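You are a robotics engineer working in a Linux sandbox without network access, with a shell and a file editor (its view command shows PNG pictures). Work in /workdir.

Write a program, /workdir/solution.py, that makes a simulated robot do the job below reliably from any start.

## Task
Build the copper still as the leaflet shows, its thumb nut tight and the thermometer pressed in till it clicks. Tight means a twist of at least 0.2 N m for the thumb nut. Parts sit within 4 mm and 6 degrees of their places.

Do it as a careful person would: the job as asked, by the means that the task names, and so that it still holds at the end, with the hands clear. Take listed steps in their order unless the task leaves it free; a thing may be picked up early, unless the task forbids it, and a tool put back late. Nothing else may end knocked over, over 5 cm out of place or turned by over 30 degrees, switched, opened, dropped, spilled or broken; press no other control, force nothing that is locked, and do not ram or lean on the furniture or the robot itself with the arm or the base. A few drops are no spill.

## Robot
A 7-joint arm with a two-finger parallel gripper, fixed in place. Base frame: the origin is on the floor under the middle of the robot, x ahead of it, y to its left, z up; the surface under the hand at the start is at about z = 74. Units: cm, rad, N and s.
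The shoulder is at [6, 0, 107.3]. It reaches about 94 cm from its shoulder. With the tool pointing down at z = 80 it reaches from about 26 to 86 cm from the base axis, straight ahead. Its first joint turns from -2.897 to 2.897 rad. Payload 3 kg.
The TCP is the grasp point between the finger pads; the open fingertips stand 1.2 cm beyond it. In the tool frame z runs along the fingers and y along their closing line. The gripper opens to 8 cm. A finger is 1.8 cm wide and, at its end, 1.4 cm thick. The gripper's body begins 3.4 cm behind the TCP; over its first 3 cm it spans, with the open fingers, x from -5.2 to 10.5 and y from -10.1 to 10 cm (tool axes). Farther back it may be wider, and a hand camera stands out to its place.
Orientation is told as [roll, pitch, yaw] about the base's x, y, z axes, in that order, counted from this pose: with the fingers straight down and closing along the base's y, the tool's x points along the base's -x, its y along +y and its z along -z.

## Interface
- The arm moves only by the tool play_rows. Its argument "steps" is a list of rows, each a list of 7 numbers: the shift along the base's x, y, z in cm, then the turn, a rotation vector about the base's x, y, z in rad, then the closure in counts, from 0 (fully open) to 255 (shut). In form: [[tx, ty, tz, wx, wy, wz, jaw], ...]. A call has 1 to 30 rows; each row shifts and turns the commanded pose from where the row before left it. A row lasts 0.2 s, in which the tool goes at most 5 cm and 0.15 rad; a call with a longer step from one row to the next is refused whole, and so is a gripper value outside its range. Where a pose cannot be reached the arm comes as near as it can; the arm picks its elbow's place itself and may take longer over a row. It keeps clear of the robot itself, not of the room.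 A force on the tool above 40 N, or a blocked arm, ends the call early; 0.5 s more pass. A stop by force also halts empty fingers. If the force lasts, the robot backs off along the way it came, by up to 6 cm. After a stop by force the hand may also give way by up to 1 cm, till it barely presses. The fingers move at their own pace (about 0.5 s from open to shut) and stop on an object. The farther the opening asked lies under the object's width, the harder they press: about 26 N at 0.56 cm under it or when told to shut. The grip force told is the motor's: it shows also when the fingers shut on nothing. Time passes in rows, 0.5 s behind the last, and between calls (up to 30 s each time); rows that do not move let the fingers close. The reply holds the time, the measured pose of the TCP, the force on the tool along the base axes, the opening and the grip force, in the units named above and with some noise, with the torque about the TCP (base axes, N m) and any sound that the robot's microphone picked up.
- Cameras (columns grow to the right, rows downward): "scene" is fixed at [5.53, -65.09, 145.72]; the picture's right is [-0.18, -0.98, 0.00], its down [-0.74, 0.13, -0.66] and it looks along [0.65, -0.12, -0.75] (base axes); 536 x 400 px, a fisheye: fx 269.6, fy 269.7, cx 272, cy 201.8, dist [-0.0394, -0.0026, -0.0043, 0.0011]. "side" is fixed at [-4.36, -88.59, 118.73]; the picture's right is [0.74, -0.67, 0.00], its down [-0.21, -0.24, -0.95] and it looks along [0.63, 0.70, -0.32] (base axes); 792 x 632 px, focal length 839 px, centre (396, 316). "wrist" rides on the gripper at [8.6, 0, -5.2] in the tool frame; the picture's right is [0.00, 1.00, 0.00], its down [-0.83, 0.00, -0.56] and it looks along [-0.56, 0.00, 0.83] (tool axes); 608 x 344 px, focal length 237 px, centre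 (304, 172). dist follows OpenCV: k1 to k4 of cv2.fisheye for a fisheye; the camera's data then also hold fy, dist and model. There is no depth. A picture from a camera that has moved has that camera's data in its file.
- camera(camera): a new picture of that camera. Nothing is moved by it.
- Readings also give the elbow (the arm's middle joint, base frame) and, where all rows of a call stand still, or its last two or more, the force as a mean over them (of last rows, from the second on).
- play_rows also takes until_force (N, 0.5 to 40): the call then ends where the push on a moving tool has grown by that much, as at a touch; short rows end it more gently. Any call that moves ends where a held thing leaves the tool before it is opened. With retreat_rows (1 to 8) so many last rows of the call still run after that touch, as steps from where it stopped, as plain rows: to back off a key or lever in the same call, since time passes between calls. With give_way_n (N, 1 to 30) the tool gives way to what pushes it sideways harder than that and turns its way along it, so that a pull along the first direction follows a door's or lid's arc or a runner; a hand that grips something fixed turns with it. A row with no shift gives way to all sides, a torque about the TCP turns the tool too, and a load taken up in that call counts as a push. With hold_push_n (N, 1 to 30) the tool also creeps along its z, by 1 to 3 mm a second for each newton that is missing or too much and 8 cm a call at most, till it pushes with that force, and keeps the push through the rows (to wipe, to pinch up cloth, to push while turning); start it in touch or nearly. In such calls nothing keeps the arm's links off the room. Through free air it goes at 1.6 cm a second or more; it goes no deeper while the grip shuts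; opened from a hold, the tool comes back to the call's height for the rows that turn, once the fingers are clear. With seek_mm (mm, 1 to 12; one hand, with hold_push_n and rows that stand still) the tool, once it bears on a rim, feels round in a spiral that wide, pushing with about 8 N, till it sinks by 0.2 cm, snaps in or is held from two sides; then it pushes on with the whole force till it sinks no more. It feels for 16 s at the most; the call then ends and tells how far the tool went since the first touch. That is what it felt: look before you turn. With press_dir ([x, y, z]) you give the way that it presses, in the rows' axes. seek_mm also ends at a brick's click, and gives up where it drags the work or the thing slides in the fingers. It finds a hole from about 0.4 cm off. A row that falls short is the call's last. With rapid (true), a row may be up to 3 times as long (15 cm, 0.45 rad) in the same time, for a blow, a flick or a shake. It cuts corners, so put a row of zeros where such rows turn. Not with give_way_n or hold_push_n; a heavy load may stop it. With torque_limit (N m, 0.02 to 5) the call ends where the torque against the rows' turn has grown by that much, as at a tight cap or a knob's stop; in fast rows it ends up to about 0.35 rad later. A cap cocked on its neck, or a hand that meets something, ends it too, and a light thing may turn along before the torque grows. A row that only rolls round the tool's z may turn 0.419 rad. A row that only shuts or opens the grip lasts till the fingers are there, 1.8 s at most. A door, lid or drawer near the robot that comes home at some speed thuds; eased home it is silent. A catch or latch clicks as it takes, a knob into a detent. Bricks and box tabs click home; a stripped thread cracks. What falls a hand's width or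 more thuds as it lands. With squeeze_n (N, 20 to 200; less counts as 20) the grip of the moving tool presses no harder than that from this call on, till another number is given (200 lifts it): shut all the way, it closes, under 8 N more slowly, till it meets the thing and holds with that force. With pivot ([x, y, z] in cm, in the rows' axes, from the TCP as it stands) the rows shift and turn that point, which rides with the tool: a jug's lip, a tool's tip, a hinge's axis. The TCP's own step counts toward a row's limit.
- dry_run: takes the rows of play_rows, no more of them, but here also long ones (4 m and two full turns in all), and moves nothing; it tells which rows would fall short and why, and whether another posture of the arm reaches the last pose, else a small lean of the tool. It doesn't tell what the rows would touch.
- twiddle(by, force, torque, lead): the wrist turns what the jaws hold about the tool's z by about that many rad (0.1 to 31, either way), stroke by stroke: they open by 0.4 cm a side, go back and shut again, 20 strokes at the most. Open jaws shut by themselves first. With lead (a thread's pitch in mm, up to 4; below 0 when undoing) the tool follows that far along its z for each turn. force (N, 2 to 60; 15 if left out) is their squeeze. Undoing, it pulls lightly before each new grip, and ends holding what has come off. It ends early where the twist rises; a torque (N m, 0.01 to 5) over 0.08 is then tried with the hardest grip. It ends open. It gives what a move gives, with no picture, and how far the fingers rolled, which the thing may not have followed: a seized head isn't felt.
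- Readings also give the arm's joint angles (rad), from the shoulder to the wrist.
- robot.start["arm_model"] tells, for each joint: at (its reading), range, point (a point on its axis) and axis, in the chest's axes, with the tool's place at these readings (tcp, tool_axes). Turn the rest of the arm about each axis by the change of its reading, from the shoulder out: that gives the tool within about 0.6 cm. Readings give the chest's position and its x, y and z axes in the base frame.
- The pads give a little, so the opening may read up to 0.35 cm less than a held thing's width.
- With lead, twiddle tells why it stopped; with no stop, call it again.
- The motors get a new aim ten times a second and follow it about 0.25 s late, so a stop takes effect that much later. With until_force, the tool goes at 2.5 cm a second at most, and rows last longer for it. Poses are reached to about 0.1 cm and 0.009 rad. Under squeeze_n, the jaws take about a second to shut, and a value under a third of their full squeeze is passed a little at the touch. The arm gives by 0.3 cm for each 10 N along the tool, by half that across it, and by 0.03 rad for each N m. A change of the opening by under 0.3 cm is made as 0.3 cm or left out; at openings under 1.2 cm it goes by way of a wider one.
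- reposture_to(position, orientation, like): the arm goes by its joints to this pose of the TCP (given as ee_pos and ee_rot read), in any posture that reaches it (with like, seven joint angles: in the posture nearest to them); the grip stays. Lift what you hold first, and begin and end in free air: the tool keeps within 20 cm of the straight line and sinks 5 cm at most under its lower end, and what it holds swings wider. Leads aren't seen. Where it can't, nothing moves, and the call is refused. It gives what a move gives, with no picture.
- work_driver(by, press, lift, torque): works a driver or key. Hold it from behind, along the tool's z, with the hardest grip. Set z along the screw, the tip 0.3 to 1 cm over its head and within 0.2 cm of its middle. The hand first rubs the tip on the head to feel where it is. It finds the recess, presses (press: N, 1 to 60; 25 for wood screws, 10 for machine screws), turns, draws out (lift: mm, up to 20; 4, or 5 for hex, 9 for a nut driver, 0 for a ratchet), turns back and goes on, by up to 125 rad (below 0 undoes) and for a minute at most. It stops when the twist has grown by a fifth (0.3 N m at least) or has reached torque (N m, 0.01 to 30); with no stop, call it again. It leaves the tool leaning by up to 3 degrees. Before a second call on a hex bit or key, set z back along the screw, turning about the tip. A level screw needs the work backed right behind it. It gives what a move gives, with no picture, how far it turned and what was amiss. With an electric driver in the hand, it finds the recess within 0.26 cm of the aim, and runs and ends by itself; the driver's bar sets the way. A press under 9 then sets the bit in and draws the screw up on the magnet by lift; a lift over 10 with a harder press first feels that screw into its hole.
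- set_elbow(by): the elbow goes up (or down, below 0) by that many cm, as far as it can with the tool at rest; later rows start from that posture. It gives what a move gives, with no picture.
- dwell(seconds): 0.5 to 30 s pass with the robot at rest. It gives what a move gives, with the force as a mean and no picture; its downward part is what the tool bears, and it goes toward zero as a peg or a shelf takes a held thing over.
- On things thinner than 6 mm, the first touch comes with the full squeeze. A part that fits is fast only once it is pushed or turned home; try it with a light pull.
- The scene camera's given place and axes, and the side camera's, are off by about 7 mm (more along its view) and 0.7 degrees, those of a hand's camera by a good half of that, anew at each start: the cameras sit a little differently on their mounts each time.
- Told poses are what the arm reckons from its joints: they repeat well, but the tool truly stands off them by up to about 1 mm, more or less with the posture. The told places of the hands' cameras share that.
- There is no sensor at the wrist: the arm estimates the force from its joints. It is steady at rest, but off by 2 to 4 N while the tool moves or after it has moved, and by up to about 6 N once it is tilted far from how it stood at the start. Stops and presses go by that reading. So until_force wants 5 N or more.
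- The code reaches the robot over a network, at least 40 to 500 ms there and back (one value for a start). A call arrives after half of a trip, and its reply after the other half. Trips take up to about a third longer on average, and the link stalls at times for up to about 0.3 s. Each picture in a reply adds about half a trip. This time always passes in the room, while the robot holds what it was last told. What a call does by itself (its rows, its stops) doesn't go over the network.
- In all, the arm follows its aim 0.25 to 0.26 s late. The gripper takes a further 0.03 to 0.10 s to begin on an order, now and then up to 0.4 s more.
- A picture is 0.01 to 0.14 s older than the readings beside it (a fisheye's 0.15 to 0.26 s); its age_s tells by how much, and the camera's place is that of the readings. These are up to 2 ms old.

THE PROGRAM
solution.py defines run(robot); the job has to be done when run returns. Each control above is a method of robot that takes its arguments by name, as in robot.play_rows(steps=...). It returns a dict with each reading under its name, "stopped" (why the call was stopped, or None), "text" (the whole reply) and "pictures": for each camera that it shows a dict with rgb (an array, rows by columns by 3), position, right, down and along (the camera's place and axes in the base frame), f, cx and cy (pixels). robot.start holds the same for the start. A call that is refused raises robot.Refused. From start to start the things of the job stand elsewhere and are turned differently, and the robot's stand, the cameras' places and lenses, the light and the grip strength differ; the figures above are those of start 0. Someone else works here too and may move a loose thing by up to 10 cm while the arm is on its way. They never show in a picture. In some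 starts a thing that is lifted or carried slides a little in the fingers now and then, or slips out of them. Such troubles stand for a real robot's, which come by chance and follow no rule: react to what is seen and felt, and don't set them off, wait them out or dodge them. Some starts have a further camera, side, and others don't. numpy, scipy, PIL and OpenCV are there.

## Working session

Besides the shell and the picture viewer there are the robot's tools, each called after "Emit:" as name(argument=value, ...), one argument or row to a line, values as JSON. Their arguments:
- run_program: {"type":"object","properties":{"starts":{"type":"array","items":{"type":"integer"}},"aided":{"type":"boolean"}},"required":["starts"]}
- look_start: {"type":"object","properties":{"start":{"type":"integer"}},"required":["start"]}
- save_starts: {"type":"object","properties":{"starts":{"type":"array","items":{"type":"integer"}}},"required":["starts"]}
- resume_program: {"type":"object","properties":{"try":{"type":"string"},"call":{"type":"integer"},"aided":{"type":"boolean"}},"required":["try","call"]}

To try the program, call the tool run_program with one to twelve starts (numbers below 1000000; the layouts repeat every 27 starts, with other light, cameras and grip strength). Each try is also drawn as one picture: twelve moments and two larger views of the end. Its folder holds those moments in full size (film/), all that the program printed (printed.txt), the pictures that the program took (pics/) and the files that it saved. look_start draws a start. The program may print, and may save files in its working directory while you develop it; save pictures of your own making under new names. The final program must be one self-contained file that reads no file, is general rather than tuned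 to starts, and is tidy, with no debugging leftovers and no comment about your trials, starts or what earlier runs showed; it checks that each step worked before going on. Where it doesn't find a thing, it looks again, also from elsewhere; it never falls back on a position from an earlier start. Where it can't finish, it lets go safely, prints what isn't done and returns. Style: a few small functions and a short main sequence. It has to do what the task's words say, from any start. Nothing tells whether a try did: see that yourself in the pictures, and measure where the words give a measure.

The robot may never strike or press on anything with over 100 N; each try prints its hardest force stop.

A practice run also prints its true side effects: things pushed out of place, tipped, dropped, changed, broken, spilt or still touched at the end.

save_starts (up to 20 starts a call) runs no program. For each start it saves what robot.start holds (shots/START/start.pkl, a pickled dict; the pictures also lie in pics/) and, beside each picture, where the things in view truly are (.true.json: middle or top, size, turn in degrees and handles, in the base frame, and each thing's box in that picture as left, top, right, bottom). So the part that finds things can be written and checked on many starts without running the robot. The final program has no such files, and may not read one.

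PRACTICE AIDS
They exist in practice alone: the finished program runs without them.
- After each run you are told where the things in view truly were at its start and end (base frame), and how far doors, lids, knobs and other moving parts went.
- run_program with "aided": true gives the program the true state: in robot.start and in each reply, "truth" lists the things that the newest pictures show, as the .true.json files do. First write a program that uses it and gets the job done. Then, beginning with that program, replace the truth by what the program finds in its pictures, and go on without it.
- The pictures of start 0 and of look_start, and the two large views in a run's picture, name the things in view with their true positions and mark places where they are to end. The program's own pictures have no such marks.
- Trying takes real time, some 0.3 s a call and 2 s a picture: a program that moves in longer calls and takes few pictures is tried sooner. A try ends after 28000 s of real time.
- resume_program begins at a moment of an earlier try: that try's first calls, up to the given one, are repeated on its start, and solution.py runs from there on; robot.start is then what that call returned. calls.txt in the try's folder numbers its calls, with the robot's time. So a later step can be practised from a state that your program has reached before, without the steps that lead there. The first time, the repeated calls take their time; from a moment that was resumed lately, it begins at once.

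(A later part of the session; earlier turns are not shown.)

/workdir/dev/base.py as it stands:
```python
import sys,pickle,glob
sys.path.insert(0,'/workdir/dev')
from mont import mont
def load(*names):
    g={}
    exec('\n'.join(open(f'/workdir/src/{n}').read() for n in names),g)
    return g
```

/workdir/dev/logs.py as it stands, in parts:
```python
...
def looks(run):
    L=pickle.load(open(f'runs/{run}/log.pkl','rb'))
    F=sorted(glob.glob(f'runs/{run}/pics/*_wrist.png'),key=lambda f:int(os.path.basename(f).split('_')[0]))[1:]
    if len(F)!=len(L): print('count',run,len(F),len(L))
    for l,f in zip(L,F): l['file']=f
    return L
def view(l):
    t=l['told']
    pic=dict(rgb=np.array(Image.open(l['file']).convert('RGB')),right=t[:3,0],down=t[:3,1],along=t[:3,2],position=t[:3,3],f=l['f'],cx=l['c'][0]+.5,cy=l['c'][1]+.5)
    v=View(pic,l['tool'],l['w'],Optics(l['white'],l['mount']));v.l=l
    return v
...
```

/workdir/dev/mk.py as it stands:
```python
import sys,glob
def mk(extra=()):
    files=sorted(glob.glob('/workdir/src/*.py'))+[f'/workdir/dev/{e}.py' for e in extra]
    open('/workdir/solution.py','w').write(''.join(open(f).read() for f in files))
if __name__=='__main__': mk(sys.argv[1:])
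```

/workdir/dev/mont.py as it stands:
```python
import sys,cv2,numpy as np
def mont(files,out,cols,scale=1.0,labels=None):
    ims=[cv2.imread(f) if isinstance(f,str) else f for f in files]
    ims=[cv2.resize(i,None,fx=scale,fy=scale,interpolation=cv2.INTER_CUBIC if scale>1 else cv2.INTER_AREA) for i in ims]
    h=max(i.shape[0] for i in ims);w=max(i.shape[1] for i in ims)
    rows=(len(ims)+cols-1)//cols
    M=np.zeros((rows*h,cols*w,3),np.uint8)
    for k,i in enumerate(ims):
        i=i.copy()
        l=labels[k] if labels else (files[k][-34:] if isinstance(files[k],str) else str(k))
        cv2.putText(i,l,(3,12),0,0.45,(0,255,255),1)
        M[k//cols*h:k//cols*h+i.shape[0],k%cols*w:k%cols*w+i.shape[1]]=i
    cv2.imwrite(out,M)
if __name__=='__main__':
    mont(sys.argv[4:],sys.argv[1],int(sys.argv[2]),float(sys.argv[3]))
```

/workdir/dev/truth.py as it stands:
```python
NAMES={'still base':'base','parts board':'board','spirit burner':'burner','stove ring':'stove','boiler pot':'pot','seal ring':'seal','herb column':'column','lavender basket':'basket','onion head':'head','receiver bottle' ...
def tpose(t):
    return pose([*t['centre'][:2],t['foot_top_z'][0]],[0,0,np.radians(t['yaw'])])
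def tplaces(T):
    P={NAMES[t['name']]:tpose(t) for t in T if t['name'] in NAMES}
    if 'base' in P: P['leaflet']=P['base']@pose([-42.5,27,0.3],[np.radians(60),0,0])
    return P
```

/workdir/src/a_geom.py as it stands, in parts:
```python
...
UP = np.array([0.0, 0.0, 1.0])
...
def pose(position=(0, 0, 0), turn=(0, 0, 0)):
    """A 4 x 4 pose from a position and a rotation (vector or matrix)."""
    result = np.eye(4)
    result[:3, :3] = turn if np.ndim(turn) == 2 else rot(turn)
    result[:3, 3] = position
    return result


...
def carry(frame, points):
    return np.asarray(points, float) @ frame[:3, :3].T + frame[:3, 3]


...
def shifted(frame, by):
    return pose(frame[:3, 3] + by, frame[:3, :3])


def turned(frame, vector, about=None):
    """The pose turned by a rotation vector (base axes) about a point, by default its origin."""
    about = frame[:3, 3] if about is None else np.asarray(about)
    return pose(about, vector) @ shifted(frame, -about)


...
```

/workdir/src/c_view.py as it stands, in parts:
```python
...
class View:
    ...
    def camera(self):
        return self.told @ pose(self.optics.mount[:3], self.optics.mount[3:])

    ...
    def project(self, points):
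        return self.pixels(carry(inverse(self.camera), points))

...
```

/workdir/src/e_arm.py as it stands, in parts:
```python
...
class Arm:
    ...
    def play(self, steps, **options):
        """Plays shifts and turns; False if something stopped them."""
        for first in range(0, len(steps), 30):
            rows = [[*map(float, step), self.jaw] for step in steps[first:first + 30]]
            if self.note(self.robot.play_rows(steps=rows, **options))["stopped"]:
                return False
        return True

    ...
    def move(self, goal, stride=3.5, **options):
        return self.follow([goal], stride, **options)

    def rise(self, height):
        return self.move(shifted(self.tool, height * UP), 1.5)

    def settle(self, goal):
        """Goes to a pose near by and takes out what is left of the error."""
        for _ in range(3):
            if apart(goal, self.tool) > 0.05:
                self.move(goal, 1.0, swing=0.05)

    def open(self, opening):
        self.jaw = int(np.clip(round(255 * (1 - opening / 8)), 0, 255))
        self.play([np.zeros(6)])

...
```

View /tmp/m.png

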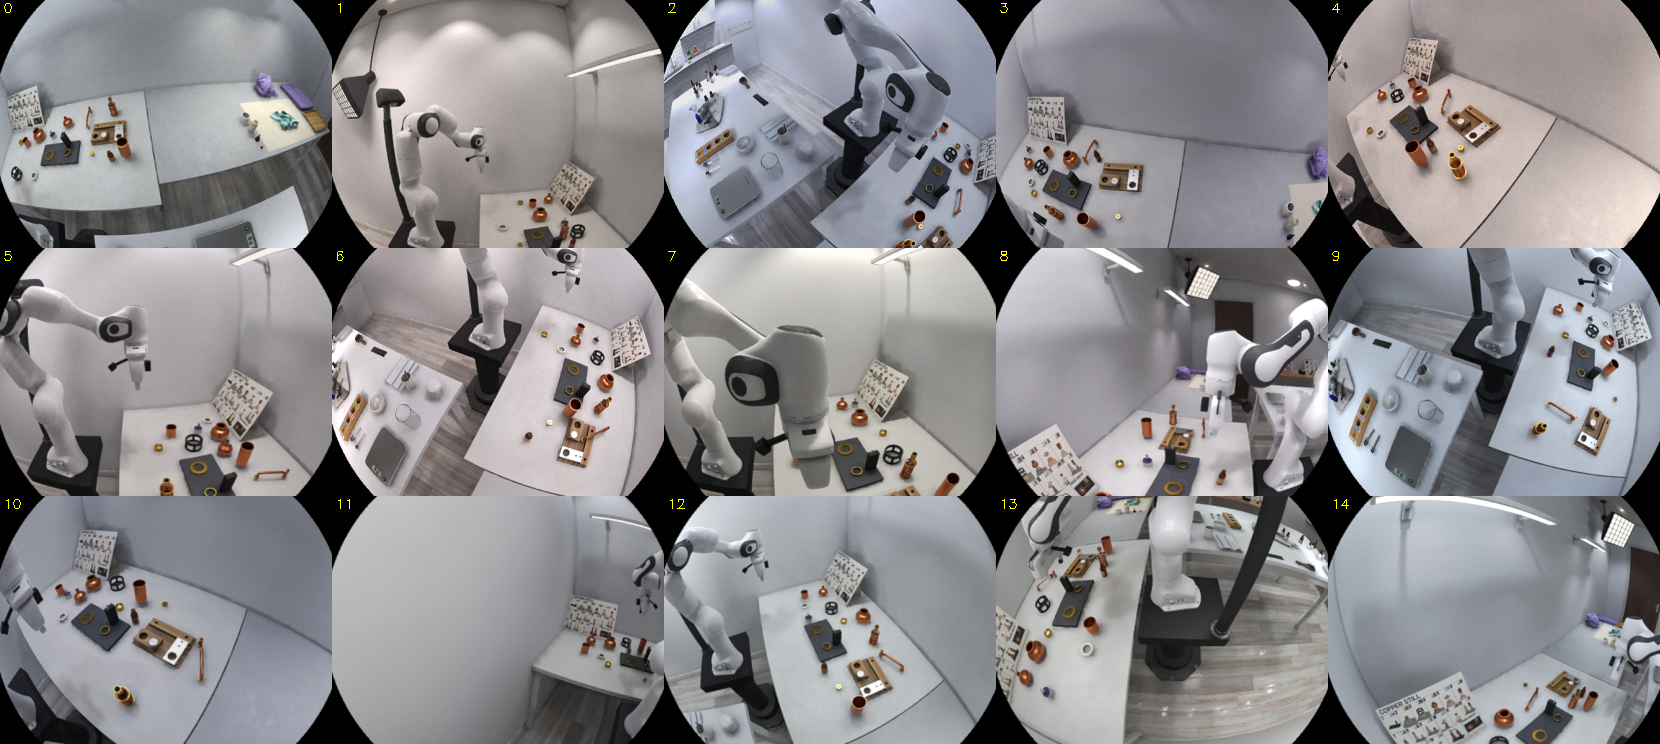

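View /tmp/m2.png

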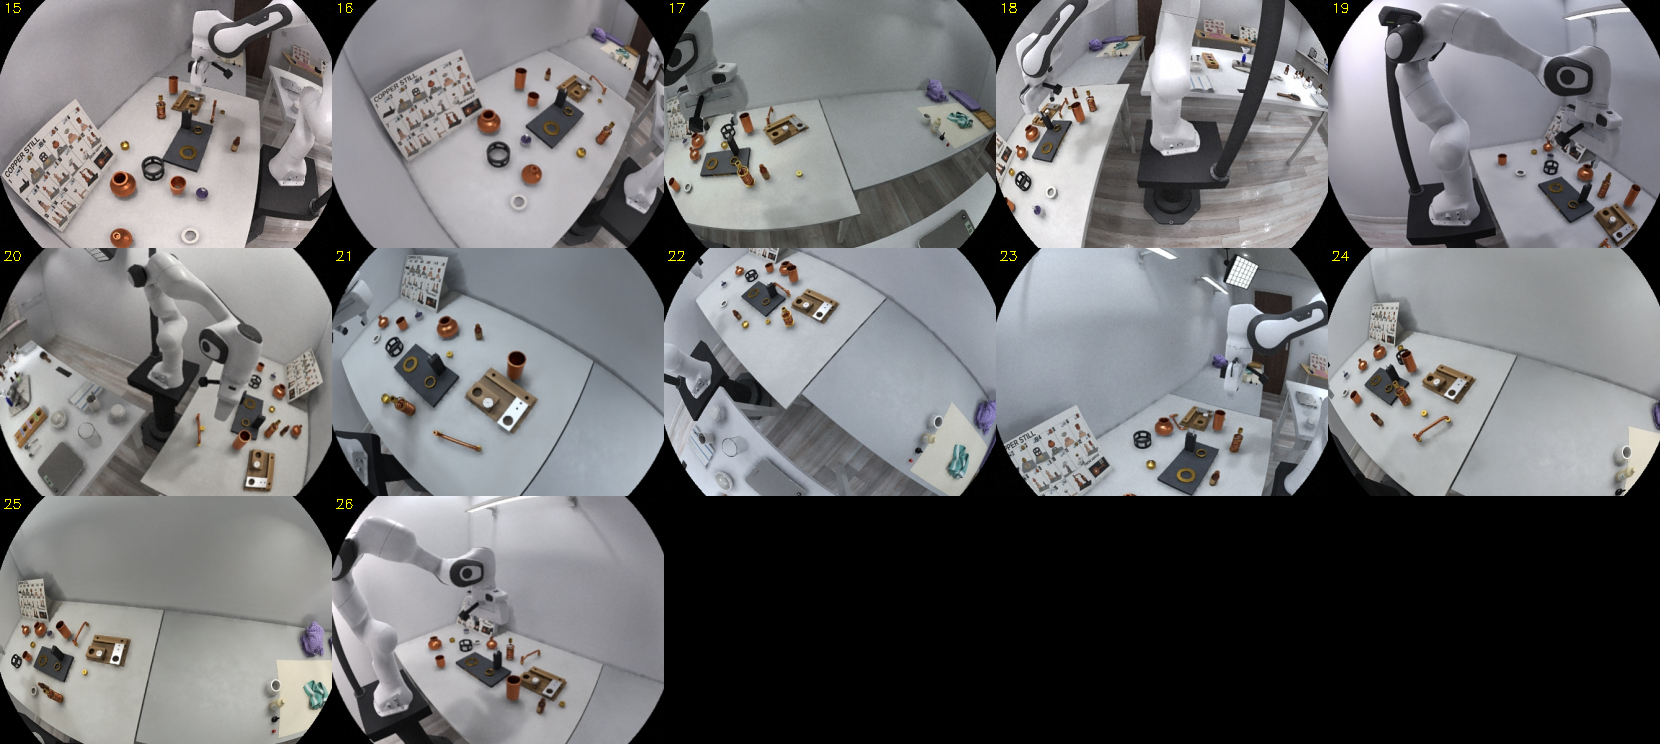

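```bash
cd /workdir && cat > /tmp/a.py <<'EOF'
import sys;sys.path.insert(0,'/workdir/dev')
from logs import *
ims=[]
for run in ('017_start1','017_start4','017_start7','017_start13'):
    L=looks(run);B=L[15]['places']['base'];print(run,B[:3,3])
    xs=np.arange(-80,70,0.25);ys=np.arange(60,-50,-0.25)
    X,Y=np.meshgrid(xs,ys);pts=carry(B,np.dstack([X,Y,0*X]))
    out=np.zeros(X.shape+(3,),np.float32);wt=np.zeros(X.shape)
    for l in L[:12]:
        if l['by'][0]!='survey': continue
        l['mount']=L[15]['mount'];v=view(l);px=np.float32(v.project(pts))
        w=cv2.remap(cv2.distanceTransform(v.clear,cv2.DIST_L2,3),px,None,cv2.INTER_LINEAR)**4
        out+=cv2.remap(v.image,px,None,cv2.INTER_LINEAR)*w[...,None];wt+=w
    im=np.uint8(np.clip(out/(wt[...,None]+1e-6),0,255))[:,:,::-1].copy()
    for x in range(-80,70,10):
        cv2.line(im,(int((x+80)*4),230),(int((x+80)*4),250),(0,0,255),1);cv2.putText(im,str(x),(int((x+80)*4)-10,262),0,.35,(0,0,255))
    for y in range(-50,60,10): cv2.line(im,(310,int((60-y)*4)),(330,int((60-y)*4)),(0,0,255),1)
    ims.append(im)
mont(ims,'/tmp/m.png',2)
EOF
export OMP_NUM_THREADS=1 OPENBLAS_NUM_THREADS=1; python /tmp/a.py; grep -n -A45 "MOVE bracket" runs/017_start13/trace.txt | tail -1; awk '/MOVE nut/{p=1} p' runs/017_start13/trace.txt | head -50 | cut -c1-190
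```

```text
226-1155 2194s 232c straighten
 934 1646s 203c MOVE nut -> nut seat
 942 1663s 204c refine nut 0.91 [ 0.09 -0.02  0.  ] err [-0.04  0.13  0.01] tilt 0/0
 946 1667s 204c grasp nut [0.   0.   2.05] lean 0 [-0.58 75.53 76.06  0.32  0.    0.  ] dq [ 0.23  0.04 -0.35 -0.01  0.36  0.03 -0.16]
 953 1675s 204c held nut corr [-0.15 -0.05  0.03] err [-0.05  0.11  0.01] tilt 0/0 w 2.6
 960 1686s 205c hand nut 0.80 [-0. -0. -0.] 0.0 err [ 0.12  0.07 -0.04] tilt 0/0 w 2.6
 960 1686s 205c   slid False err [-0.03  0.1  -0.02] tilt 0/0
 964 1692s 205c   down True [-0.01 -0.03  0.64] [-0.2, 2.0, 1.7]
 975 1708s 207c close nut 0.92 3 (array([55.26, -1.92, 86.74]), 0) err [-0.04  0.07  0.04] tilt 0/0 seat [ 0.03 -0.01  0.64]
 975 1708s 207c arc 2.9849999999999994 2.2
1017 1914s 208c   [ twiddle the twist at the wrist rose to the torque asked for None [55.38, -1.99, 87.93] ]
1029 1952s 210c close nut 0.88 3 (array([55.29, -1.96, 86.1 ]), 0) err [-0.11  0.04 -0.  ] tilt 0/0 seat [ 0.06 -0.04  0.  ]
1029 1952s 210c DOUBT thermometer err [-1.71 -7.81 -2.28] tilt 1/0
1038 1974s 213c close bracket 0.87 3 (array([53.07, -1.87, 85.3 ]), 0) err [-0.03  0.03  0.  ] tilt 0/0 yaw -90/-90.0 seat [0.09 0.05 0.  ]
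1045 1990s 214c close thermometer 0.17 2 (array([ 75.48, -15.49,  79.85]), 21) err [20.62  6.08  3.55] tilt 21/0 seat [-0.    0.28  1.61]
1045 1990s 214c LOSE thermometer locate
1055 2011s 219c search thermometer 0.81 [ 55.13 -21.86  76.16] 1
1066 2044s 221c close thermometer 0.88 3 (array([ 55.16, -21.89,  76.16]), 1) err [-0.06  0.11 -0.04] tilt 1/0 seat [-20.32  -6.12  -2.09]
1066 2044s 221c MOVE jacket -> jacket seat
1074 2057s 222c refine jacket 0.97 [ 0.09 -0.02  0.  ] err [0.02 0.04 0.02] tilt 0/0
1078 2061s 222c grasp jacket [ 0.   0.  11.4] lean 0 [-0.75 50.79 85.42 -0.03  0.    0.  ] dq [-0.22  0.    0.22 -0.   -0.05  0.    0.03]
1085 2070s 222c held jacket corr [ 0.04 -0.01 -0.04] err [0.09 0.08 0.02] tilt 0/1 w 5.68
1092 2080s 223c hand jacket 0.83 [ 0.  0. -0.] 0.0 err [-0.04  0.14  0.11] tilt 1/1 w 5.68
1092 2080s 223c   slid False err [-0.01  0.12  0.07] tilt 1/1
1096 2089s 223c   down True [-0.06  0.    0.04] [-0.7, 1.9, 1.5]
1107 2105s 225c close jacket 0.81 3 (array([50.17, -1.87, 83.97]), 0) err [-0.11  0.02  0.07] tilt 0/0 seat [-0.15 -0.    0.07]
1107 2105s 226c MOVE coil -> coil seat
1115 2121s 226c refine coil 0.87 [ 0.06 -0.11  0.  ] err [-0.07  0.03 -0.04] tilt 0/0
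1119 2125s 227c grasp coil [ 0.   0.  12.3] lean 0 [-0.55 42.61 86.31  0.03  0.    0.  ] dq [-0.21 -0.    0.21  0.    0.04 -0.   -0.03]
1126 2133s 227c held coil corr [ 0.02  0.1  -0.01] err [ 0.03  0.17 -0.04] tilt 0/1 w 2.16
1133 2143s 228c hand coil 0.77 [0.   0.01 0.  ] 0.0 err [-0.05  0.04 -0.02] tilt 1/1 w 2.16
1133 2143s 228c   slid False err [-0.03  0.13 -0.04] tilt 1/1
1139 2162s 228c   down True [0.01 0.01 0.02] [0.8, 1.3, 1.2]
1149 2178s 231c close coil 0.42 3 (array([49.13, -1.81, 87.87]), 9) err [ -2.79   5.84 -11.25] tilt 9/37 seat [-1.06  0.07  1.27]
1149 2178s 231c LOSE coil inspect
1150 2178s 232c   [ play_rows stopped in row 23: the force on the tool passed its limit at 40 N (the None [50.7, -2.54, 108.1] ]
1150 2186s 232c TROUBLE stopped in row 23: the force on the tool passed its limit at 40 N (the readings are from after the stop); the 
1153 2190s 232c recovered
1155 2194s 232c straighten
1156 2194s 232c   [ play_rows stopped in row 20: the force on the tool passed its limit at 58 N (the None [50.58, -1.82, 108.03] ]
1156 2199s 232c TROUBLE stopped in row 20: the force on the tool passed its limit at 58 N (the readings are from after the stop); the 
1159 2202s 232c recovered
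1160 2202s 232c   [ play_rows stopped in row 7: the force on the tool passed its limit at 60 N (the  None [50.87, -1.83, 107.99] ]
1160 2205s 232c TROUBLE stopped in row 7: the force on the tool passed its limit at 60 N (the readings are from after the stop); the c
1163 2209s 232c recovered
1164 2209s 232c   [ play_rows stopped in row 6: the force on the tool passed its limit at 63 N (the  None [50.93, -1.89, 107.99] ]
1164 2211s 232c TROUBLE stopped in row 6: the force on the tool passed its limit at 63 N (the readings are from after the stop); the c
1167 2215s 232c recovered
1168 2215s 232c   [ play_rows stopped in row 6: the force on the tool passed its limit at 58 N (the  None [51.03, -1.86, 107.92] ]
1168 2217s 232c TROUBLE stopped in row 6: the force on the tool passed its limit at 58 N (the readings are from after the stop); the c
1171 2221s 232c recoveredTraceback (most recent call last):
  File "/tmp/a.py", line 5, in <module>
    L=looks(run);B=L[15]['places']['base'];print(run,B[:3,3])
                   ~^^^^
IndexError: list index out of range
```

View /tmp/m.png

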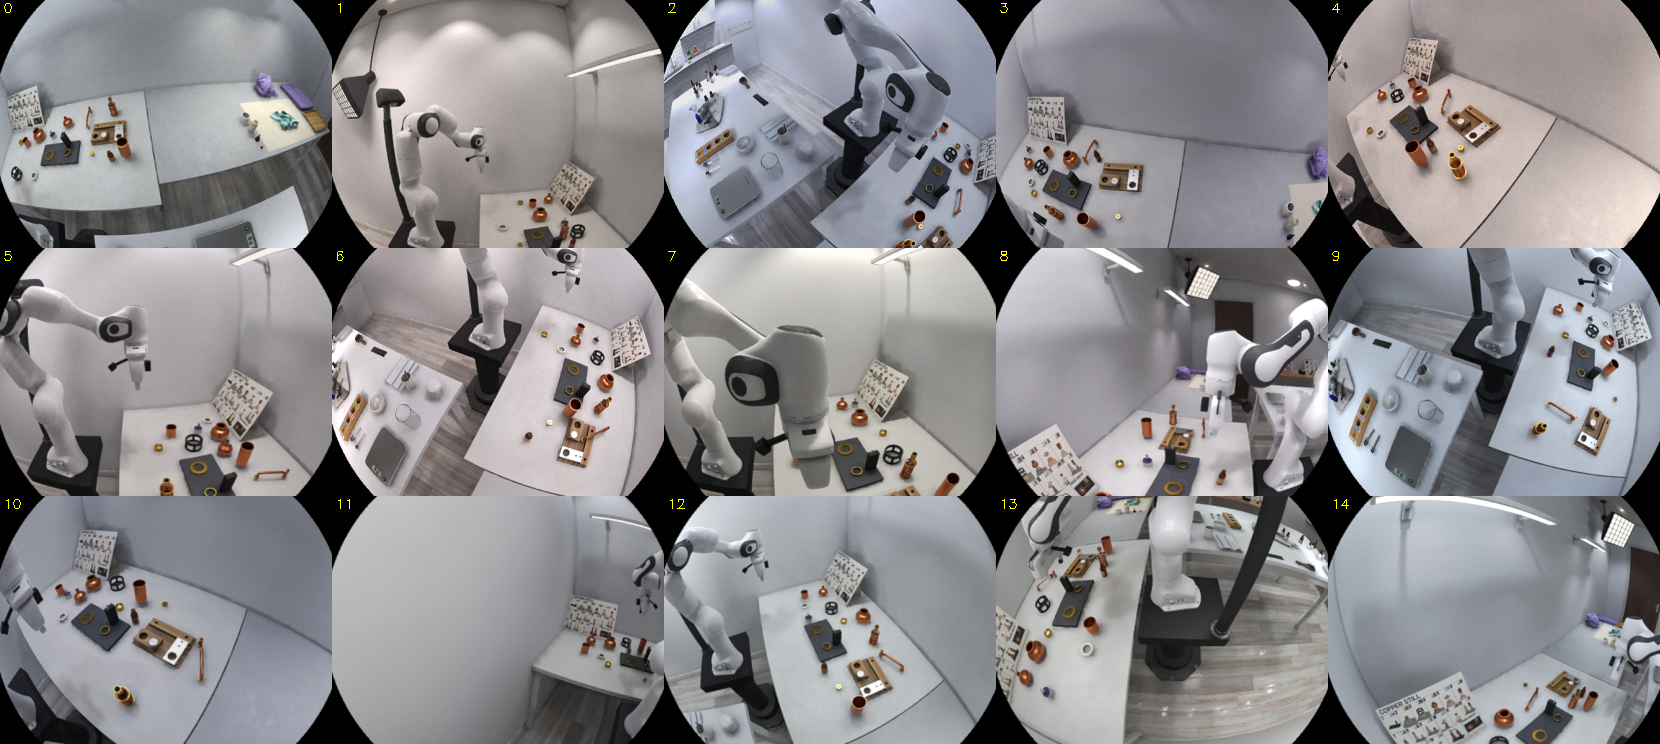

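```bash
cd /workdir && sed -i 's/L\[15\]/L[-1]/g' /tmp/a.py && export OMP_NUM_THREADS=1 OPENBLAS_NUM_THREADS=1; python /tmp/a.py; python - <<'EOF'
import sys;sys.path.insert(0,'/workdir/dev')
from logs import *
L=looks('017_start13')
S=[l for l in L if 1120<l['call']<1160]
for l in S: print(l['call'],l['by'],l['tool'][:3,3],l['w'],l['truth'].get('coil'))
mont([cv2.rotate(cv2.imread(l['file']),cv2.ROTATE_180) for l in S],'/tmp/m2.png',2,labels=[str(l['call']) for l in S])
EOF
sed -n 1133,1142p runs/017_start13/calls.txt
```

```text
017_start1 [66.43 -4.88 74.  ]
017_start4 [56.58  0.04 74.  ]
017_start7 [61.53 -5.04 74.  ]
017_start13 [51.42  5.08 74.  ]
1126 ['take', 'transfer'] [ 42.25 -22.23  86.39] 2.16 {'name': 'cooling coil', 'centre': [42.3, -22.4, 80.6], 'size': [4.8, 4.8, 13.1], 'yaw': -65.0, 'tilt': 1, 'foot_top_z': [74.0, 87.2]}
1133 ['has_slid', 'hover'] [ 50.13  -1.94 110.09] 2.16 {'name': 'cooling coil', 'centre': [50.3, -2.1, 104.3], 'size': [4.8, 4.8, 13.1], 'yaw': -36.0, 'tilt': 1, 'foot_top_z': [97.7, 110.9]}
1143 ['inspect', 'let_go'] [ 50.12  -1.91 106.93] 3.16 {'name': 'cooling coil', 'centre': [50.2, -1.6, 101.1], 'size': [4.8, 4.8, 13.1], 'yaw': -36.0, 'tilt': 2, 'foot_top_z': [94.5, 107.8]}
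1146 ['look_closely', 'inspect'] [ 41.09  -6.4  109.95] 3.16 {'name': 'cooling coil', 'centre': [44.4, -4.6, 105.5], 'size': [4.8, 4.8, 13.1], 'yaw': -42.0, 'tilt': 38, 'foot_top_z': [98.3, 112.8]}
1149 ['look_closely', 'inspect'] [ 54.77 -10.98 109.97] 3.16 {'name': 'cooling coil', 'centre': [52.9, -7.7, 105.6], 'size': [4.8, 4.8, 13.1], 'yaw': 48.0, 'tilt': 37, 'foot_top_z': [98.3, 112.8]}
1133 2143.2 s camera
1134 2145.1 s play_rows
1135 2145.9 s play_rows
1136 2146.8 s play_rows
1137 2153.5 s play_rows
1138 2160.2 s play_rows
1139 2162.5 s play_rows
1140 2163.6 s play_rows
1141 2165.4 s play_rows
1142 2166.3 s play_rows
```

View /tmp/m.png

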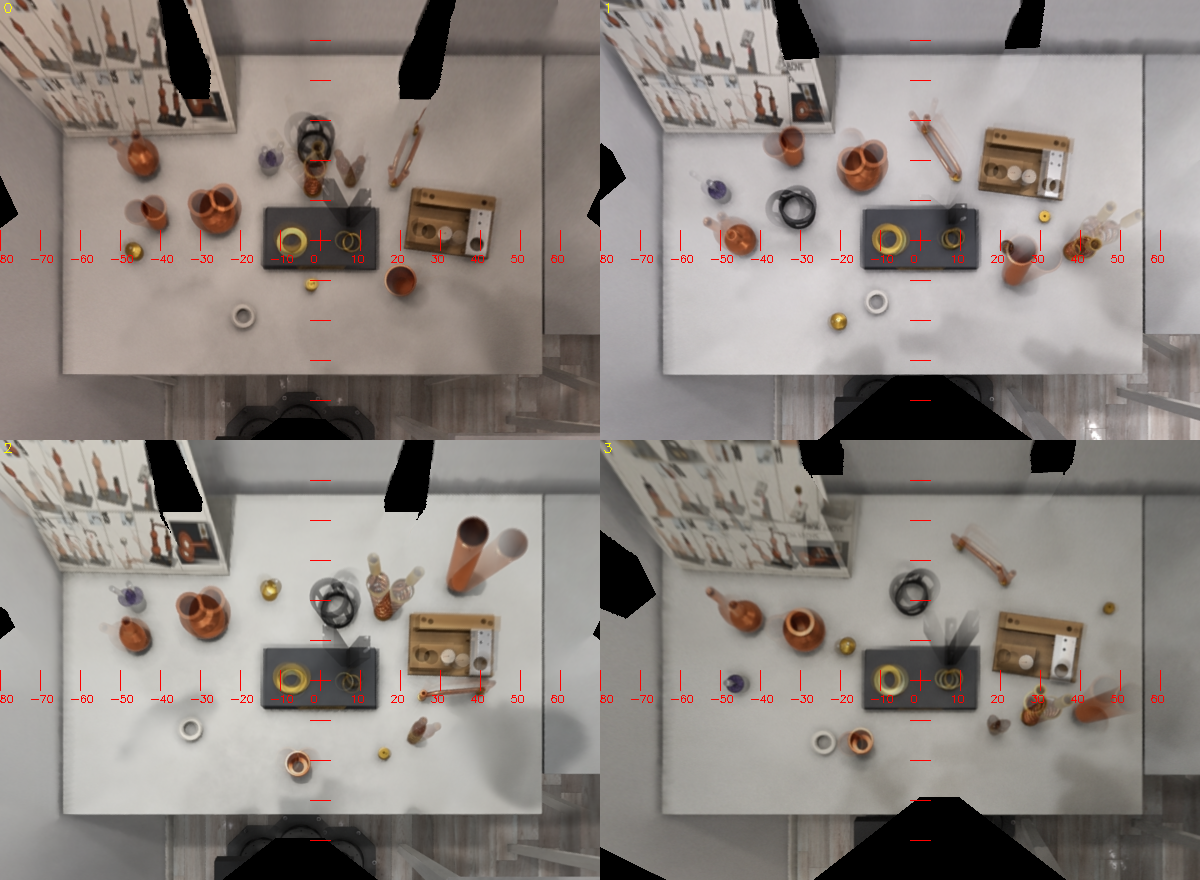

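View /tmp/m2.png

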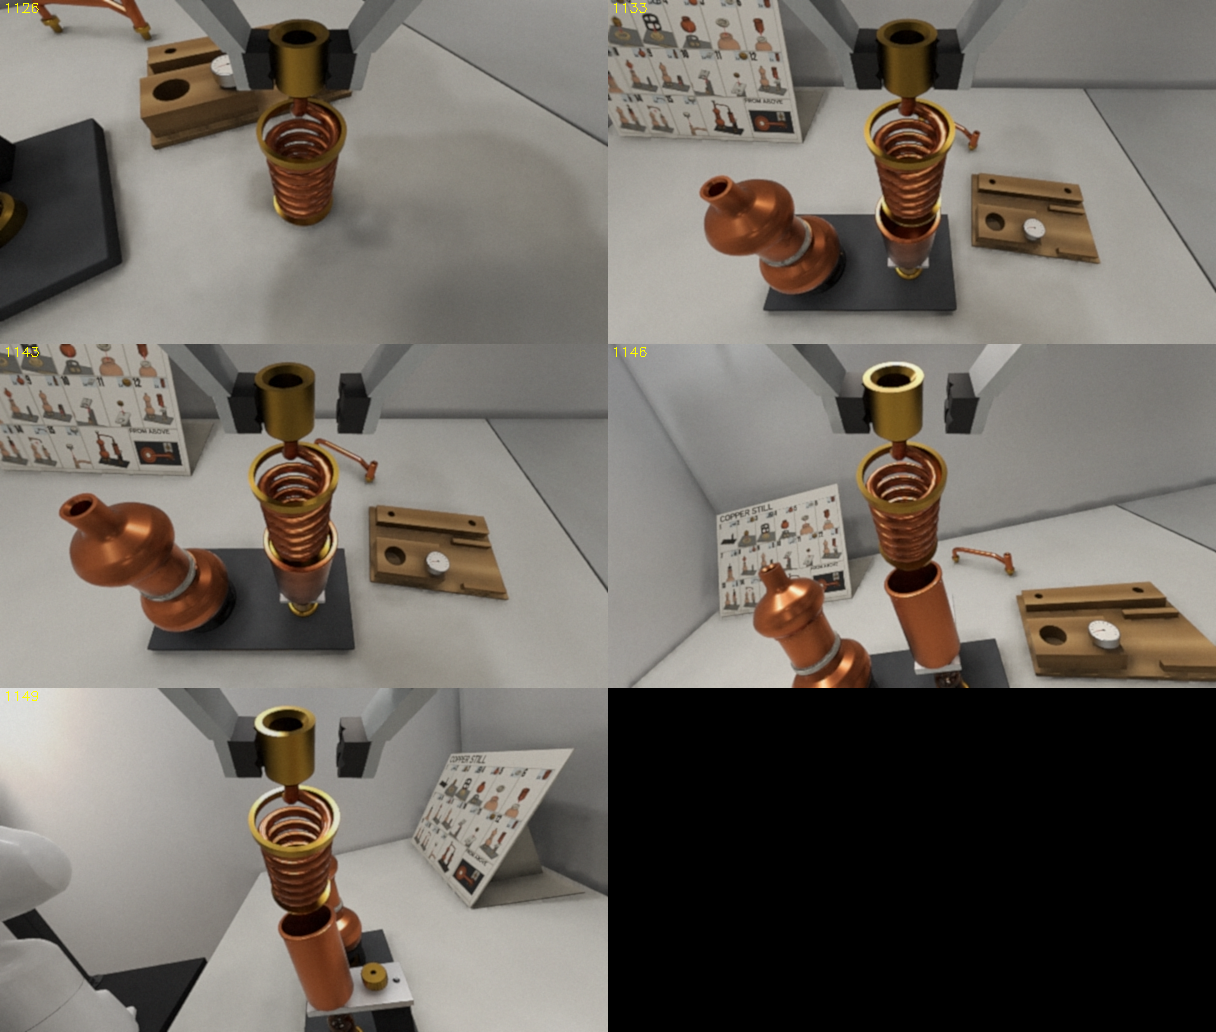

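```bash
cd /workdir && cat > dev/x4.py <<'EOF'

np.set_printoptions(precision=2,suppress=True,linewidth=220)
def run(robot):
    A=Arm(robot);A.jaw=int(255*(1-A.width/8))
    def rep(tag):
        A.play([np.zeros(6)]*2)
        r=robot.camera(camera='wrist'); t=[t for t in r['truth'] if 'coil' in t['name']]
        print(tag, A.tool[:3,3], A.width, A.reply['contact_force'], A.reply['finger_force'], t and (t[0]['centre'],t[0]['tilt']))
        return t[0]
    t=rep('start')
    top=A.tool.copy();low=shifted(top,-8*UP)
    A.move(low,0.3,until_force=8);rep('down')
    for w in (3.6,4.2,5,6.5):
        A.open(w);t=rep('open')
    A.rise(2);rep('up')
    for k,(dz,yaw) in enumerate([(0,0),(0,.2),(0,.4),(0,.6),(0,.1),(0,.3),(0,.5),(0,.7),(0,0),(0,.15)]):
        g=turned(shifted(low,dz*UP),yaw*UP)
        A.open(3.4);A.move(shifted(g,2*UP));A.move(g,0.5,until_force=8);A.open(0);w=A.width
        A.rise(4);A.move(shifted(g,-0.6*UP),0.15,until_force=6)
        A.open(A.width+1);A.rise(2);t=rep('try %d %.2f'%(k,w))
        if t['centre'][2]>94:
            A.move(g,0.3,until_force=8)
            for w in (3.6,4.2,5):
                A.open(w);t=rep('  open')
            A.rise(2);rep('  up')
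EOF
python dev/mk.py truth x4
```

```text
(no output)
```

Emit:
resume_program(
  try="017_start13",
  call=1143,
  aided=true,
)

```text
start 13: the program ran to its end; ended at 2463 s after 250 calls; force stops 0; side effects: st coil is still touched; picture: runs/018_start13/film.png
truly, at the start (base frame, cm): spirit burner middle [59.7, 23.3, 75.7], turned 130.0 degrees; stove ring middle [71.8, 7.2, 76.5], turned -75.0 degrees; boiler pot middle [63.0, 33.5, 77.7], turned -85.0 degrees; seal ring middle [35.8, 28.6, 74.7], turned 8.0 degrees; herb column middle [35.2, 19.4, 77.0], turned -169.0 degrees; lavender basket middle [50.5, 49.6, 77.1], turned -60.0 degrees; onion head middle [66.1, 47.0, 77.9], turned 121.0 degrees; receiver bottle middle [39.2, -13.6, 77.9], turned 107.0 degrees; cooler bracket middle [56.4, -30.3, 76.4], turned -98.0 degrees; cooler jacket middle [43.1, -34.7, 79.9], turned 176.0 degrees; cooling coil middle [42.4, -22.3, 80.6], turned -65.0 degrees; swan neck middle [79.9, -10.4, 76.7], turned 52.0 degrees; thumb nut middle [69.1, -41.7, 74.8], turned 166.0 degrees; thermometer middle [55.2, -22.0, 77.7], turned -98.0 degrees; still base middle [51.5, 5.0, 80.6], turned -90.0 degrees; parts board middle [59.7, -24.2, 75.7], turned -98.0 degrees
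truly, at the end (base frame, cm): spirit burner middle [50.3, 12.1, 77.5], turned 41.0 degrees; stove ring middle [50.3, 12.2, 78.3], turned -89.0 degrees; boiler pot middle [50.3, 12.3, 83.9], turned -101.0 degrees; seal ring middle [50.2, 12.3, 87.6], turned -55.0 degrees; herb column middle [50.2, 12.4, 90.1], turned -170.0 degrees; lavender basket middle [50.3, 12.5, 91.8], turned -95.0 degrees; onion head middle [50.3, 12.4, 95.8], turned 90.0 degrees; receiver bottle middle [50.3, -2.0, 79.7], turned -163.0 degrees; cooler bracket middle [53.1, -1.9, 85.7], turned -90.0 degrees; cooler jacket middle [50.3, -2.4, 90.0], turned -169.0 degrees; cooling coil middle [50.4, -2.8, 95.2], turned -27.0 degrees; swan neck middle [79.9, -10.4, 76.7], turned 52.0 degrees; thumb nut middle [55.4, -2.0, 86.9], turned 142.0 degrees; thermometer middle [55.2, -22.0, 77.7], turned -98.0 degrees; still base middle [51.6, 5.0, 80.6], turned -90.0 degrees; parts board middle [59.7, -24.2, 75.7], turned -98.0 degrees
truly, parts that move: dial turns from 0 (shut) to 355 (open) degrees: 0 at the start, 0 to 0 on the way, 0 at the end
50.17 -1.94 99.05] 4.93 [1.8, 1.4, 4.9] 0.1 ([49.8, -1.2, 93.4], 5)
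  up [ 50.11  -1.91 100.87] 4.93 [-0.2, 0.4, -1.5] 0.1 ([49.7, -1.1, 95.2], 5)
try 4 2.18 [ 50.08  -1.95 100.96] 3.19 [0.2, 1.7, -2.3] 0.1 ([50.2, -1.6, 95.2], 1)
  open [50.21 -1.94 99.  ] 3.58 [0.3, 0.8, 0.9] 0.1 ([50.2, -1.5, 93.2], 2)
  open [50.23 -1.96 99.  ] 4.17 [0.2, 1.0, 3.0] 0.1 ([50.2, -1.3, 93.3], 3)
  open [50.24 -1.87 99.  ] 4.96 [0.4, 0.3, 2.7] 0.1 ([50.2, -1.1, 93.3], 5)
  up [ 50.14  -1.88 100.89] 4.96 [-0.8, 0.4, -1.4] 0.1 ([50.2, -1.0, 95.2], 4)
try 5 2.18 [ 50.12  -1.92 100.95] 3.19 [-0.1, 1.2, -3.0] 0.0 ([50.2, -1.6, 95.2], 2)
  open [50.09 -2.   99.01] 3.56 [0.9, -0.6, 0.9] 0.0 ([50.1, -1.5, 93.2], 2)
  open [50.13 -1.98 99.02] 4.17 [1.3, -1.0, 2.0] 0.0 ([50.1, -1.4, 93.3], 3)
  open [50.17 -1.98 99.04] 4.96 [1.5, -0.9, 2.0] 0.2 ([50.0, -1.2, 93.3], 5)
  up [ 50.11  -1.94 100.93] 4.96 [1.0, -0.6, -1.8] 0.0 ([50.0, -1.0, 95.2], 4)
try 6 2.13 [ 50.21  -1.87 100.9 ] 3.14 [0.7, 1.3, -2.7] 0.1 ([50.4, -2.1, 95.1], 2)
  open [50.13 -1.94 99.03] 3.61 [0.3, 1.7, 1.0] 0.0 ([50.5, -2.4, 93.2], 2)
  open [50.15 -1.89 99.07] 4.2 [-0.7, 1.9, 1.8] 0.1 ([50.6, -2.5, 93.3], 3)
  open [50.15 -1.92 99.1 ] 4.98 [-1.4, 3.7, 1.0] 0.0 ([50.7, -2.7, 93.4], 5)
  up [ 50.16  -1.95 100.96] 4.98 [0.0, 3.5, -2.5] 0.2 ([50.7, -2.8, 95.2], 4)
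try 7 2.16 [ 50.14  -1.98 100.94] 3.14 [-0.3, 0.3, -0.6] 0.0 ([50.5, -2.2, 95.1], 2)
  open [50.15 -1.9  99.02] 3.64 [0.4, 2.2, 3.8] 0.1 ([50.6, -2.3, 93.2], 2)
  open [50.15 -1.85 99.06] 4.2 [0.1, 2.5, 3.5] 0.1 ([50.7, -2.4, 93.3], 3)
  open [50.14 -1.88 99.09] 4.98 [-0.3, 3.6, 4.6] 0.1 ([50.8, -2.6, 93.3], 4)
  up [ 50.11  -1.87 100.97] 4.98 [-0.8, 2.6, -2.2] 0.0 ([50.9, -2.6, 95.2], 4)
try 8 2.16 [ 50.08  -1.97 100.91] 3.14 [0.7, 0.2, -3.1] 0.1 ([50.2, -2.4, 95.1], 1)
  open [50.15 -1.89 99.  ] 3.64 [-0.2, 2.3, 3.7] 0.1 ([50.3, -2.4, 93.2], 2)
  open [50.16 -1.89 99.02] 4.23 [0.2, 2.2, 3.6] 0.2 ([50.3, -2.6, 93.3], 3)
  open [50.16 -1.88 99.03] 5.01 [-0.2, 2.0, 3.7] 0.0 ([50.3, -2.8, 93.3], 5)
  up [ 50.12  -1.91 100.9 ] 5.01 [0.5, 2.2, -2.0] 0.0 ([50.2, -2.9, 95.1], 4)
try 9 2.16 [ 50.15  -1.91 100.95] 3.16 [-0.1, 2.6, -3.6] 0.1 ([50.3, -2.3, 95.1], 1)
  open [50.17 -1.86 99.02] 3.56 [1.0, 3.8, 1.2] 0.1 ([50.4, -2.4, 93.2], 2)
  open [50.17 -1.91 99.04] 4.23 [0.4, 4.9, 3.3] 0.0 ([50.4, -2.6, 93.3], 3)
  open [50.21 -1.82 99.04] 5.01 [0.6, 3.2, 1.7] 0.0 ([50.4, -2.7, 93.3], 5)
  up [ 50.14  -1.85 100.95] 5.01 [-0.3, 2.0, -2.7] 0.0 ([50.4, -2.8, 95.2], 4)
```

```bash
cd /workdir; head -32 runs/018_start13/printed.txt | cut -c1-150; python - <<'EOF'
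import sys,glob;sys.path.insert(0,'/workdir/dev')
from mont import *
F=sorted(glob.glob('runs/018_start13/pics/*wrist.png'),key=lambda f:int(f.split('/')[-1].split('_')[0]))
print(len(F),F[:3])
S=[F[i] for i in (1,3,5,6,7,8,11,-1)]
mont([cv2.rotate(cv2.imread(f),cv2.ROTATE_180)[:200,154:454] for f in S],'/tmp/m.png',4,1.3,labels=[f[-14:] for f in S])
EOF
```

```text
start [ 50.14  -1.92 106.91] 3.16 [0.1, 0.0, -2.9] 0.1 ([50.2, -1.6, 101.1], 2)
down [50.16 -1.96 98.99] 3.14 [-0.4, 0.1, 3.7] 0.0 ([50.3, -1.6, 93.2], 1)
open [50.17 -1.98 99.02] 3.64 [-0.5, 1.0, 3.4] 0.0 ([50.3, -1.5, 93.2], 2)
open [50.14 -1.95 99.03] 4.23 [1.0, 0.1, 4.2] 0.1 ([50.3, -1.3, 93.3], 4)
open [50.14 -1.98 99.04] 5.01 [1.2, 0.1, 0.1] 0.1 ([50.3, -1.1, 93.3], 5)
open [50.14 -2.   99.04] 6.5 [1.1, 0.1, -0.4] 0.0 ([50.3, -0.7, 93.4], 8)
up [ 50.1   -1.9  100.84] 6.5 [0.9, 0.0, -1.1] 0.1 ([50.2, -0.6, 95.2], 7)
try 0 2.16 [ 50.09  -1.94 100.96] 3.16 [1.8, 0.9, -1.9] 0.0 ([50.2, -1.6, 95.2], 2)
  open [50.16 -1.95 99.01] 3.56 [0.1, 0.2, 0.1] 0.0 ([50.3, -1.5, 93.2], 2)
  open [50.16 -1.96 99.02] 4.14 [-0.2, 0.2, 0.7] 0.1 ([50.3, -1.3, 93.3], 3)
  open [50.16 -1.97 99.03] 4.93 [-0.2, 0.3, 0.6] 0.0 ([50.3, -1.1, 93.3], 5)
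  up [ 50.22  -1.94 100.92] 4.93 [1.6, 0.4, -1.2] 0.1 ([50.3, -1.0, 95.2], 4)
try 1 2.18 [ 50.15  -1.99 100.95] 3.16 [1.5, 0.4, -1.9] 0.3 ([50.2, -1.6, 95.2], 1)
  open [50.21 -1.89 99.01] 3.56 [-0.5, -0.2, 3.9] 0.1 ([50.2, -1.5, 93.2], 2)
  open [50.23 -1.9  99.02] 4.14 [-0.3, -0.3, 4.0] 0.2 ([50.2, -1.3, 93.3], 4)
  open [50.17 -1.92 99.03] 4.93 [1.0, 0.9, 3.0] 0.1 ([50.1, -1.1, 93.3], 5)
  up [ 50.14  -1.93 100.88] 4.93 [0.7, 0.7, -2.2] 0.0 ([50.1, -1.0, 95.2], 4)
try 2 2.18 [ 50.09  -1.9  100.94] 3.16 [1.1, 0.4, -1.5] 0.1 ([50.1, -1.6, 95.2], 1)
  open [50.22 -1.97 99.01] 3.56 [1.4, 1.1, 2.5] 0.0 ([50.1, -1.5, 93.2], 2)
  open [50.27 -1.88 99.01] 4.14 [0.9, 0.3, 3.4] 0.0 ([50.1, -1.3, 93.3], 3)
  open [50.27 -1.89 99.03] 4.93 [1.3, 0.8, 3.7] 0.0 ([50.0, -1.1, 93.3], 5)
  up [ 50.16  -1.9  100.94] 4.93 [0.1, -1.6, -2.1] 0.1 ([49.9, -1.1, 95.2], 4)
try 3 2.18 [ 50.1   -1.89 100.94] 3.16 [-0.3, -0.2, -2.0] 0.1 ([50.1, -1.6, 95.2], 2)
  open [50.23 -1.92 99.03] 3.56 [1.2, 0.8, 4.2] 0.0 ([50.1, -1.5, 93.2], 2)
  open [50.25 -1.93 99.04] 4.14 [1.1, 1.2, 4.1] 0.1 ([50.0, -1.4, 93.3], 3)
  open [50.17 -1.94 99.05] 4.93 [1.8, 1.4, 4.9] 0.1 ([49.8, -1.2, 93.4], 5)
  up [ 50.11  -1.91 100.87] 4.93 [-0.2, 0.4, -1.5] 0.1 ([49.7, -1.1, 95.2], 5)
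try 4 2.18 [ 50.08  -1.95 100.96] 3.19 [0.2, 1.7, -2.3] 0.1 ([50.2, -1.6, 95.2], 1)
  open [50.21 -1.94 99.  ] 3.58 [0.3, 0.8, 0.9] 0.1 ([50.2, -1.5, 93.2], 2)
  open [50.23 -1.96 99.  ] 4.17 [0.2, 1.0, 3.0] 0.1 ([50.2, -1.3, 93.3], 3)
  open [50.24 -1.87 99.  ] 4.96 [0.4, 0.3, 2.7] 0.1 ([50.2, -1.1, 93.3], 5)
  up [ 50.14  -1.88 100.89] 4.96 [-0.8, 0.4, -1.4] 0.1 ([50.2, -1.0, 95.2], 4)
58 ['runs/018_start13/pics/1209_wrist.png', 'runs/018_start13/pics/1211_wrist.png', 'runs/018_start13/pics/1214_wrist.png']
```

View /tmp/m.png

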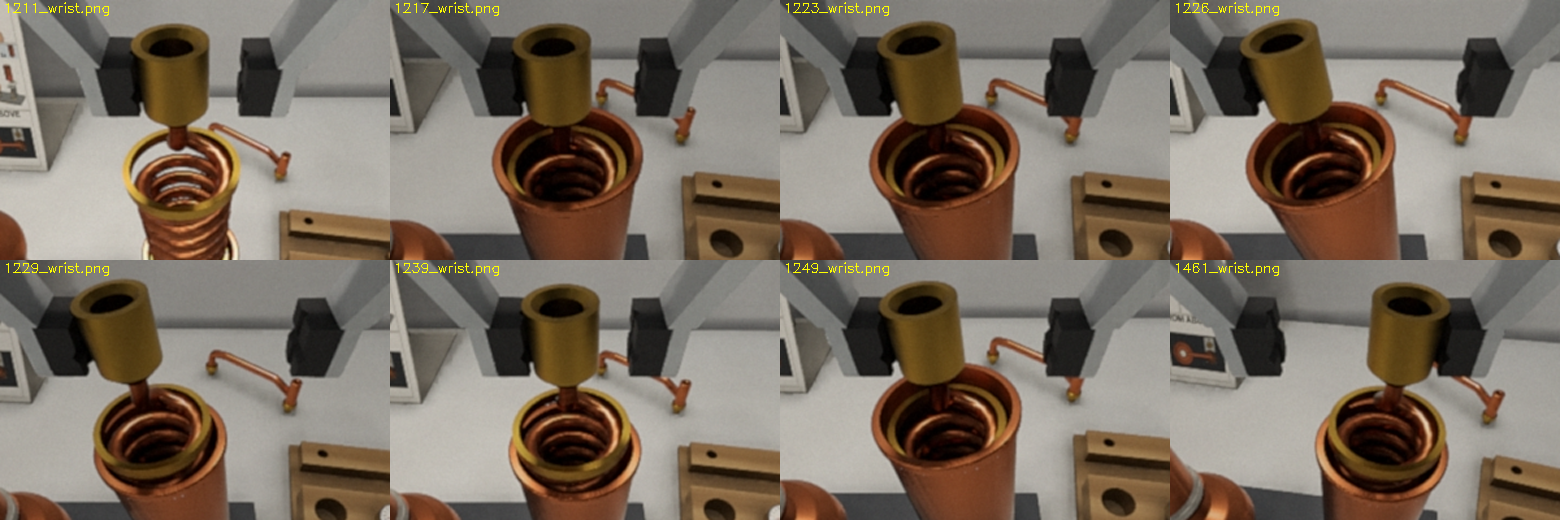

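```bash
cd /workdir && cat > dev/x4.py <<'EOF'

np.set_printoptions(precision=2,suppress=True,linewidth=220)
def run(robot):
    A=Arm(robot);A.jaw=int(255*(1-A.width/8))
    def rep(tag):
        A.play([np.zeros(6)]*2)
        r=robot.camera(camera='wrist'); t=[t for t in r['truth'] if 'coil' in t['name']]
        print(tag, A.tool[:3,3], A.width, A.reply['contact_force'], t and (t[0]['centre'],t[0]['tilt'],t[0]['yaw']))
        return t[0]
    low=shifted(A.tool,-7.9*UP)
    A.move(low,0.3,until_force=8)
    def stuck(tag):
        A.settle(low);A.rise(1.5);t=rep(tag);s=t['centre'][2]>94
        A.move(low,0.3,until_force=8);return s
    def push(f):
        A.move(shifted(low,-2.5*UP),0.15,until_force=f);rep('  in')
    def twist(a):
        A.move(shifted(low,-2.5*UP),0.15,until_force=20);A.move(turned(A.tool,a*UP),swing=0.1);rep('  in')
    def tilt(v):
        A.move(low@pose(turn=v),swing=0.04,until_force=12);rep('  in')
    def side(v):
        A.move(low@pose(v),0.2,until_force=12);rep('  in')
    def shake():
        A.play([[0,0,3,0,0,0],[0,0,-3,0,0,0]]*3,rapid=True)
    def spin():
        A.play([[0,0,0,0,0,.4],[0,0,0,0,0,-.4]]*3,rapid=True)
    def soft():
        A.jaw=255;A.play([np.zeros(6)],squeeze_n=20);A.open(3.2)
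    R=[('soft',soft),('spin',spin),('push',lambda:push(30)),('twist',lambda:twist(.6)),('twist-',lambda:twist(-.6)),('pitch',lambda:tilt([0,.45,0])),('pitch-',lambda:tilt([0,-.45,0])),
       ('roll',lambda:tilt([.35,0,0])),('roll-',lambda:tilt([-.35,0,0])),('x',lambda:side([3,0,0])),('x-',lambda:side([-3,0,0])),('y',lambda:side([0,3.5,0]))]
    for tag,f in R:
        f()
        if not stuck(tag): break
EOF
python dev/mk.py truth x4
```

```text
(no output)
```

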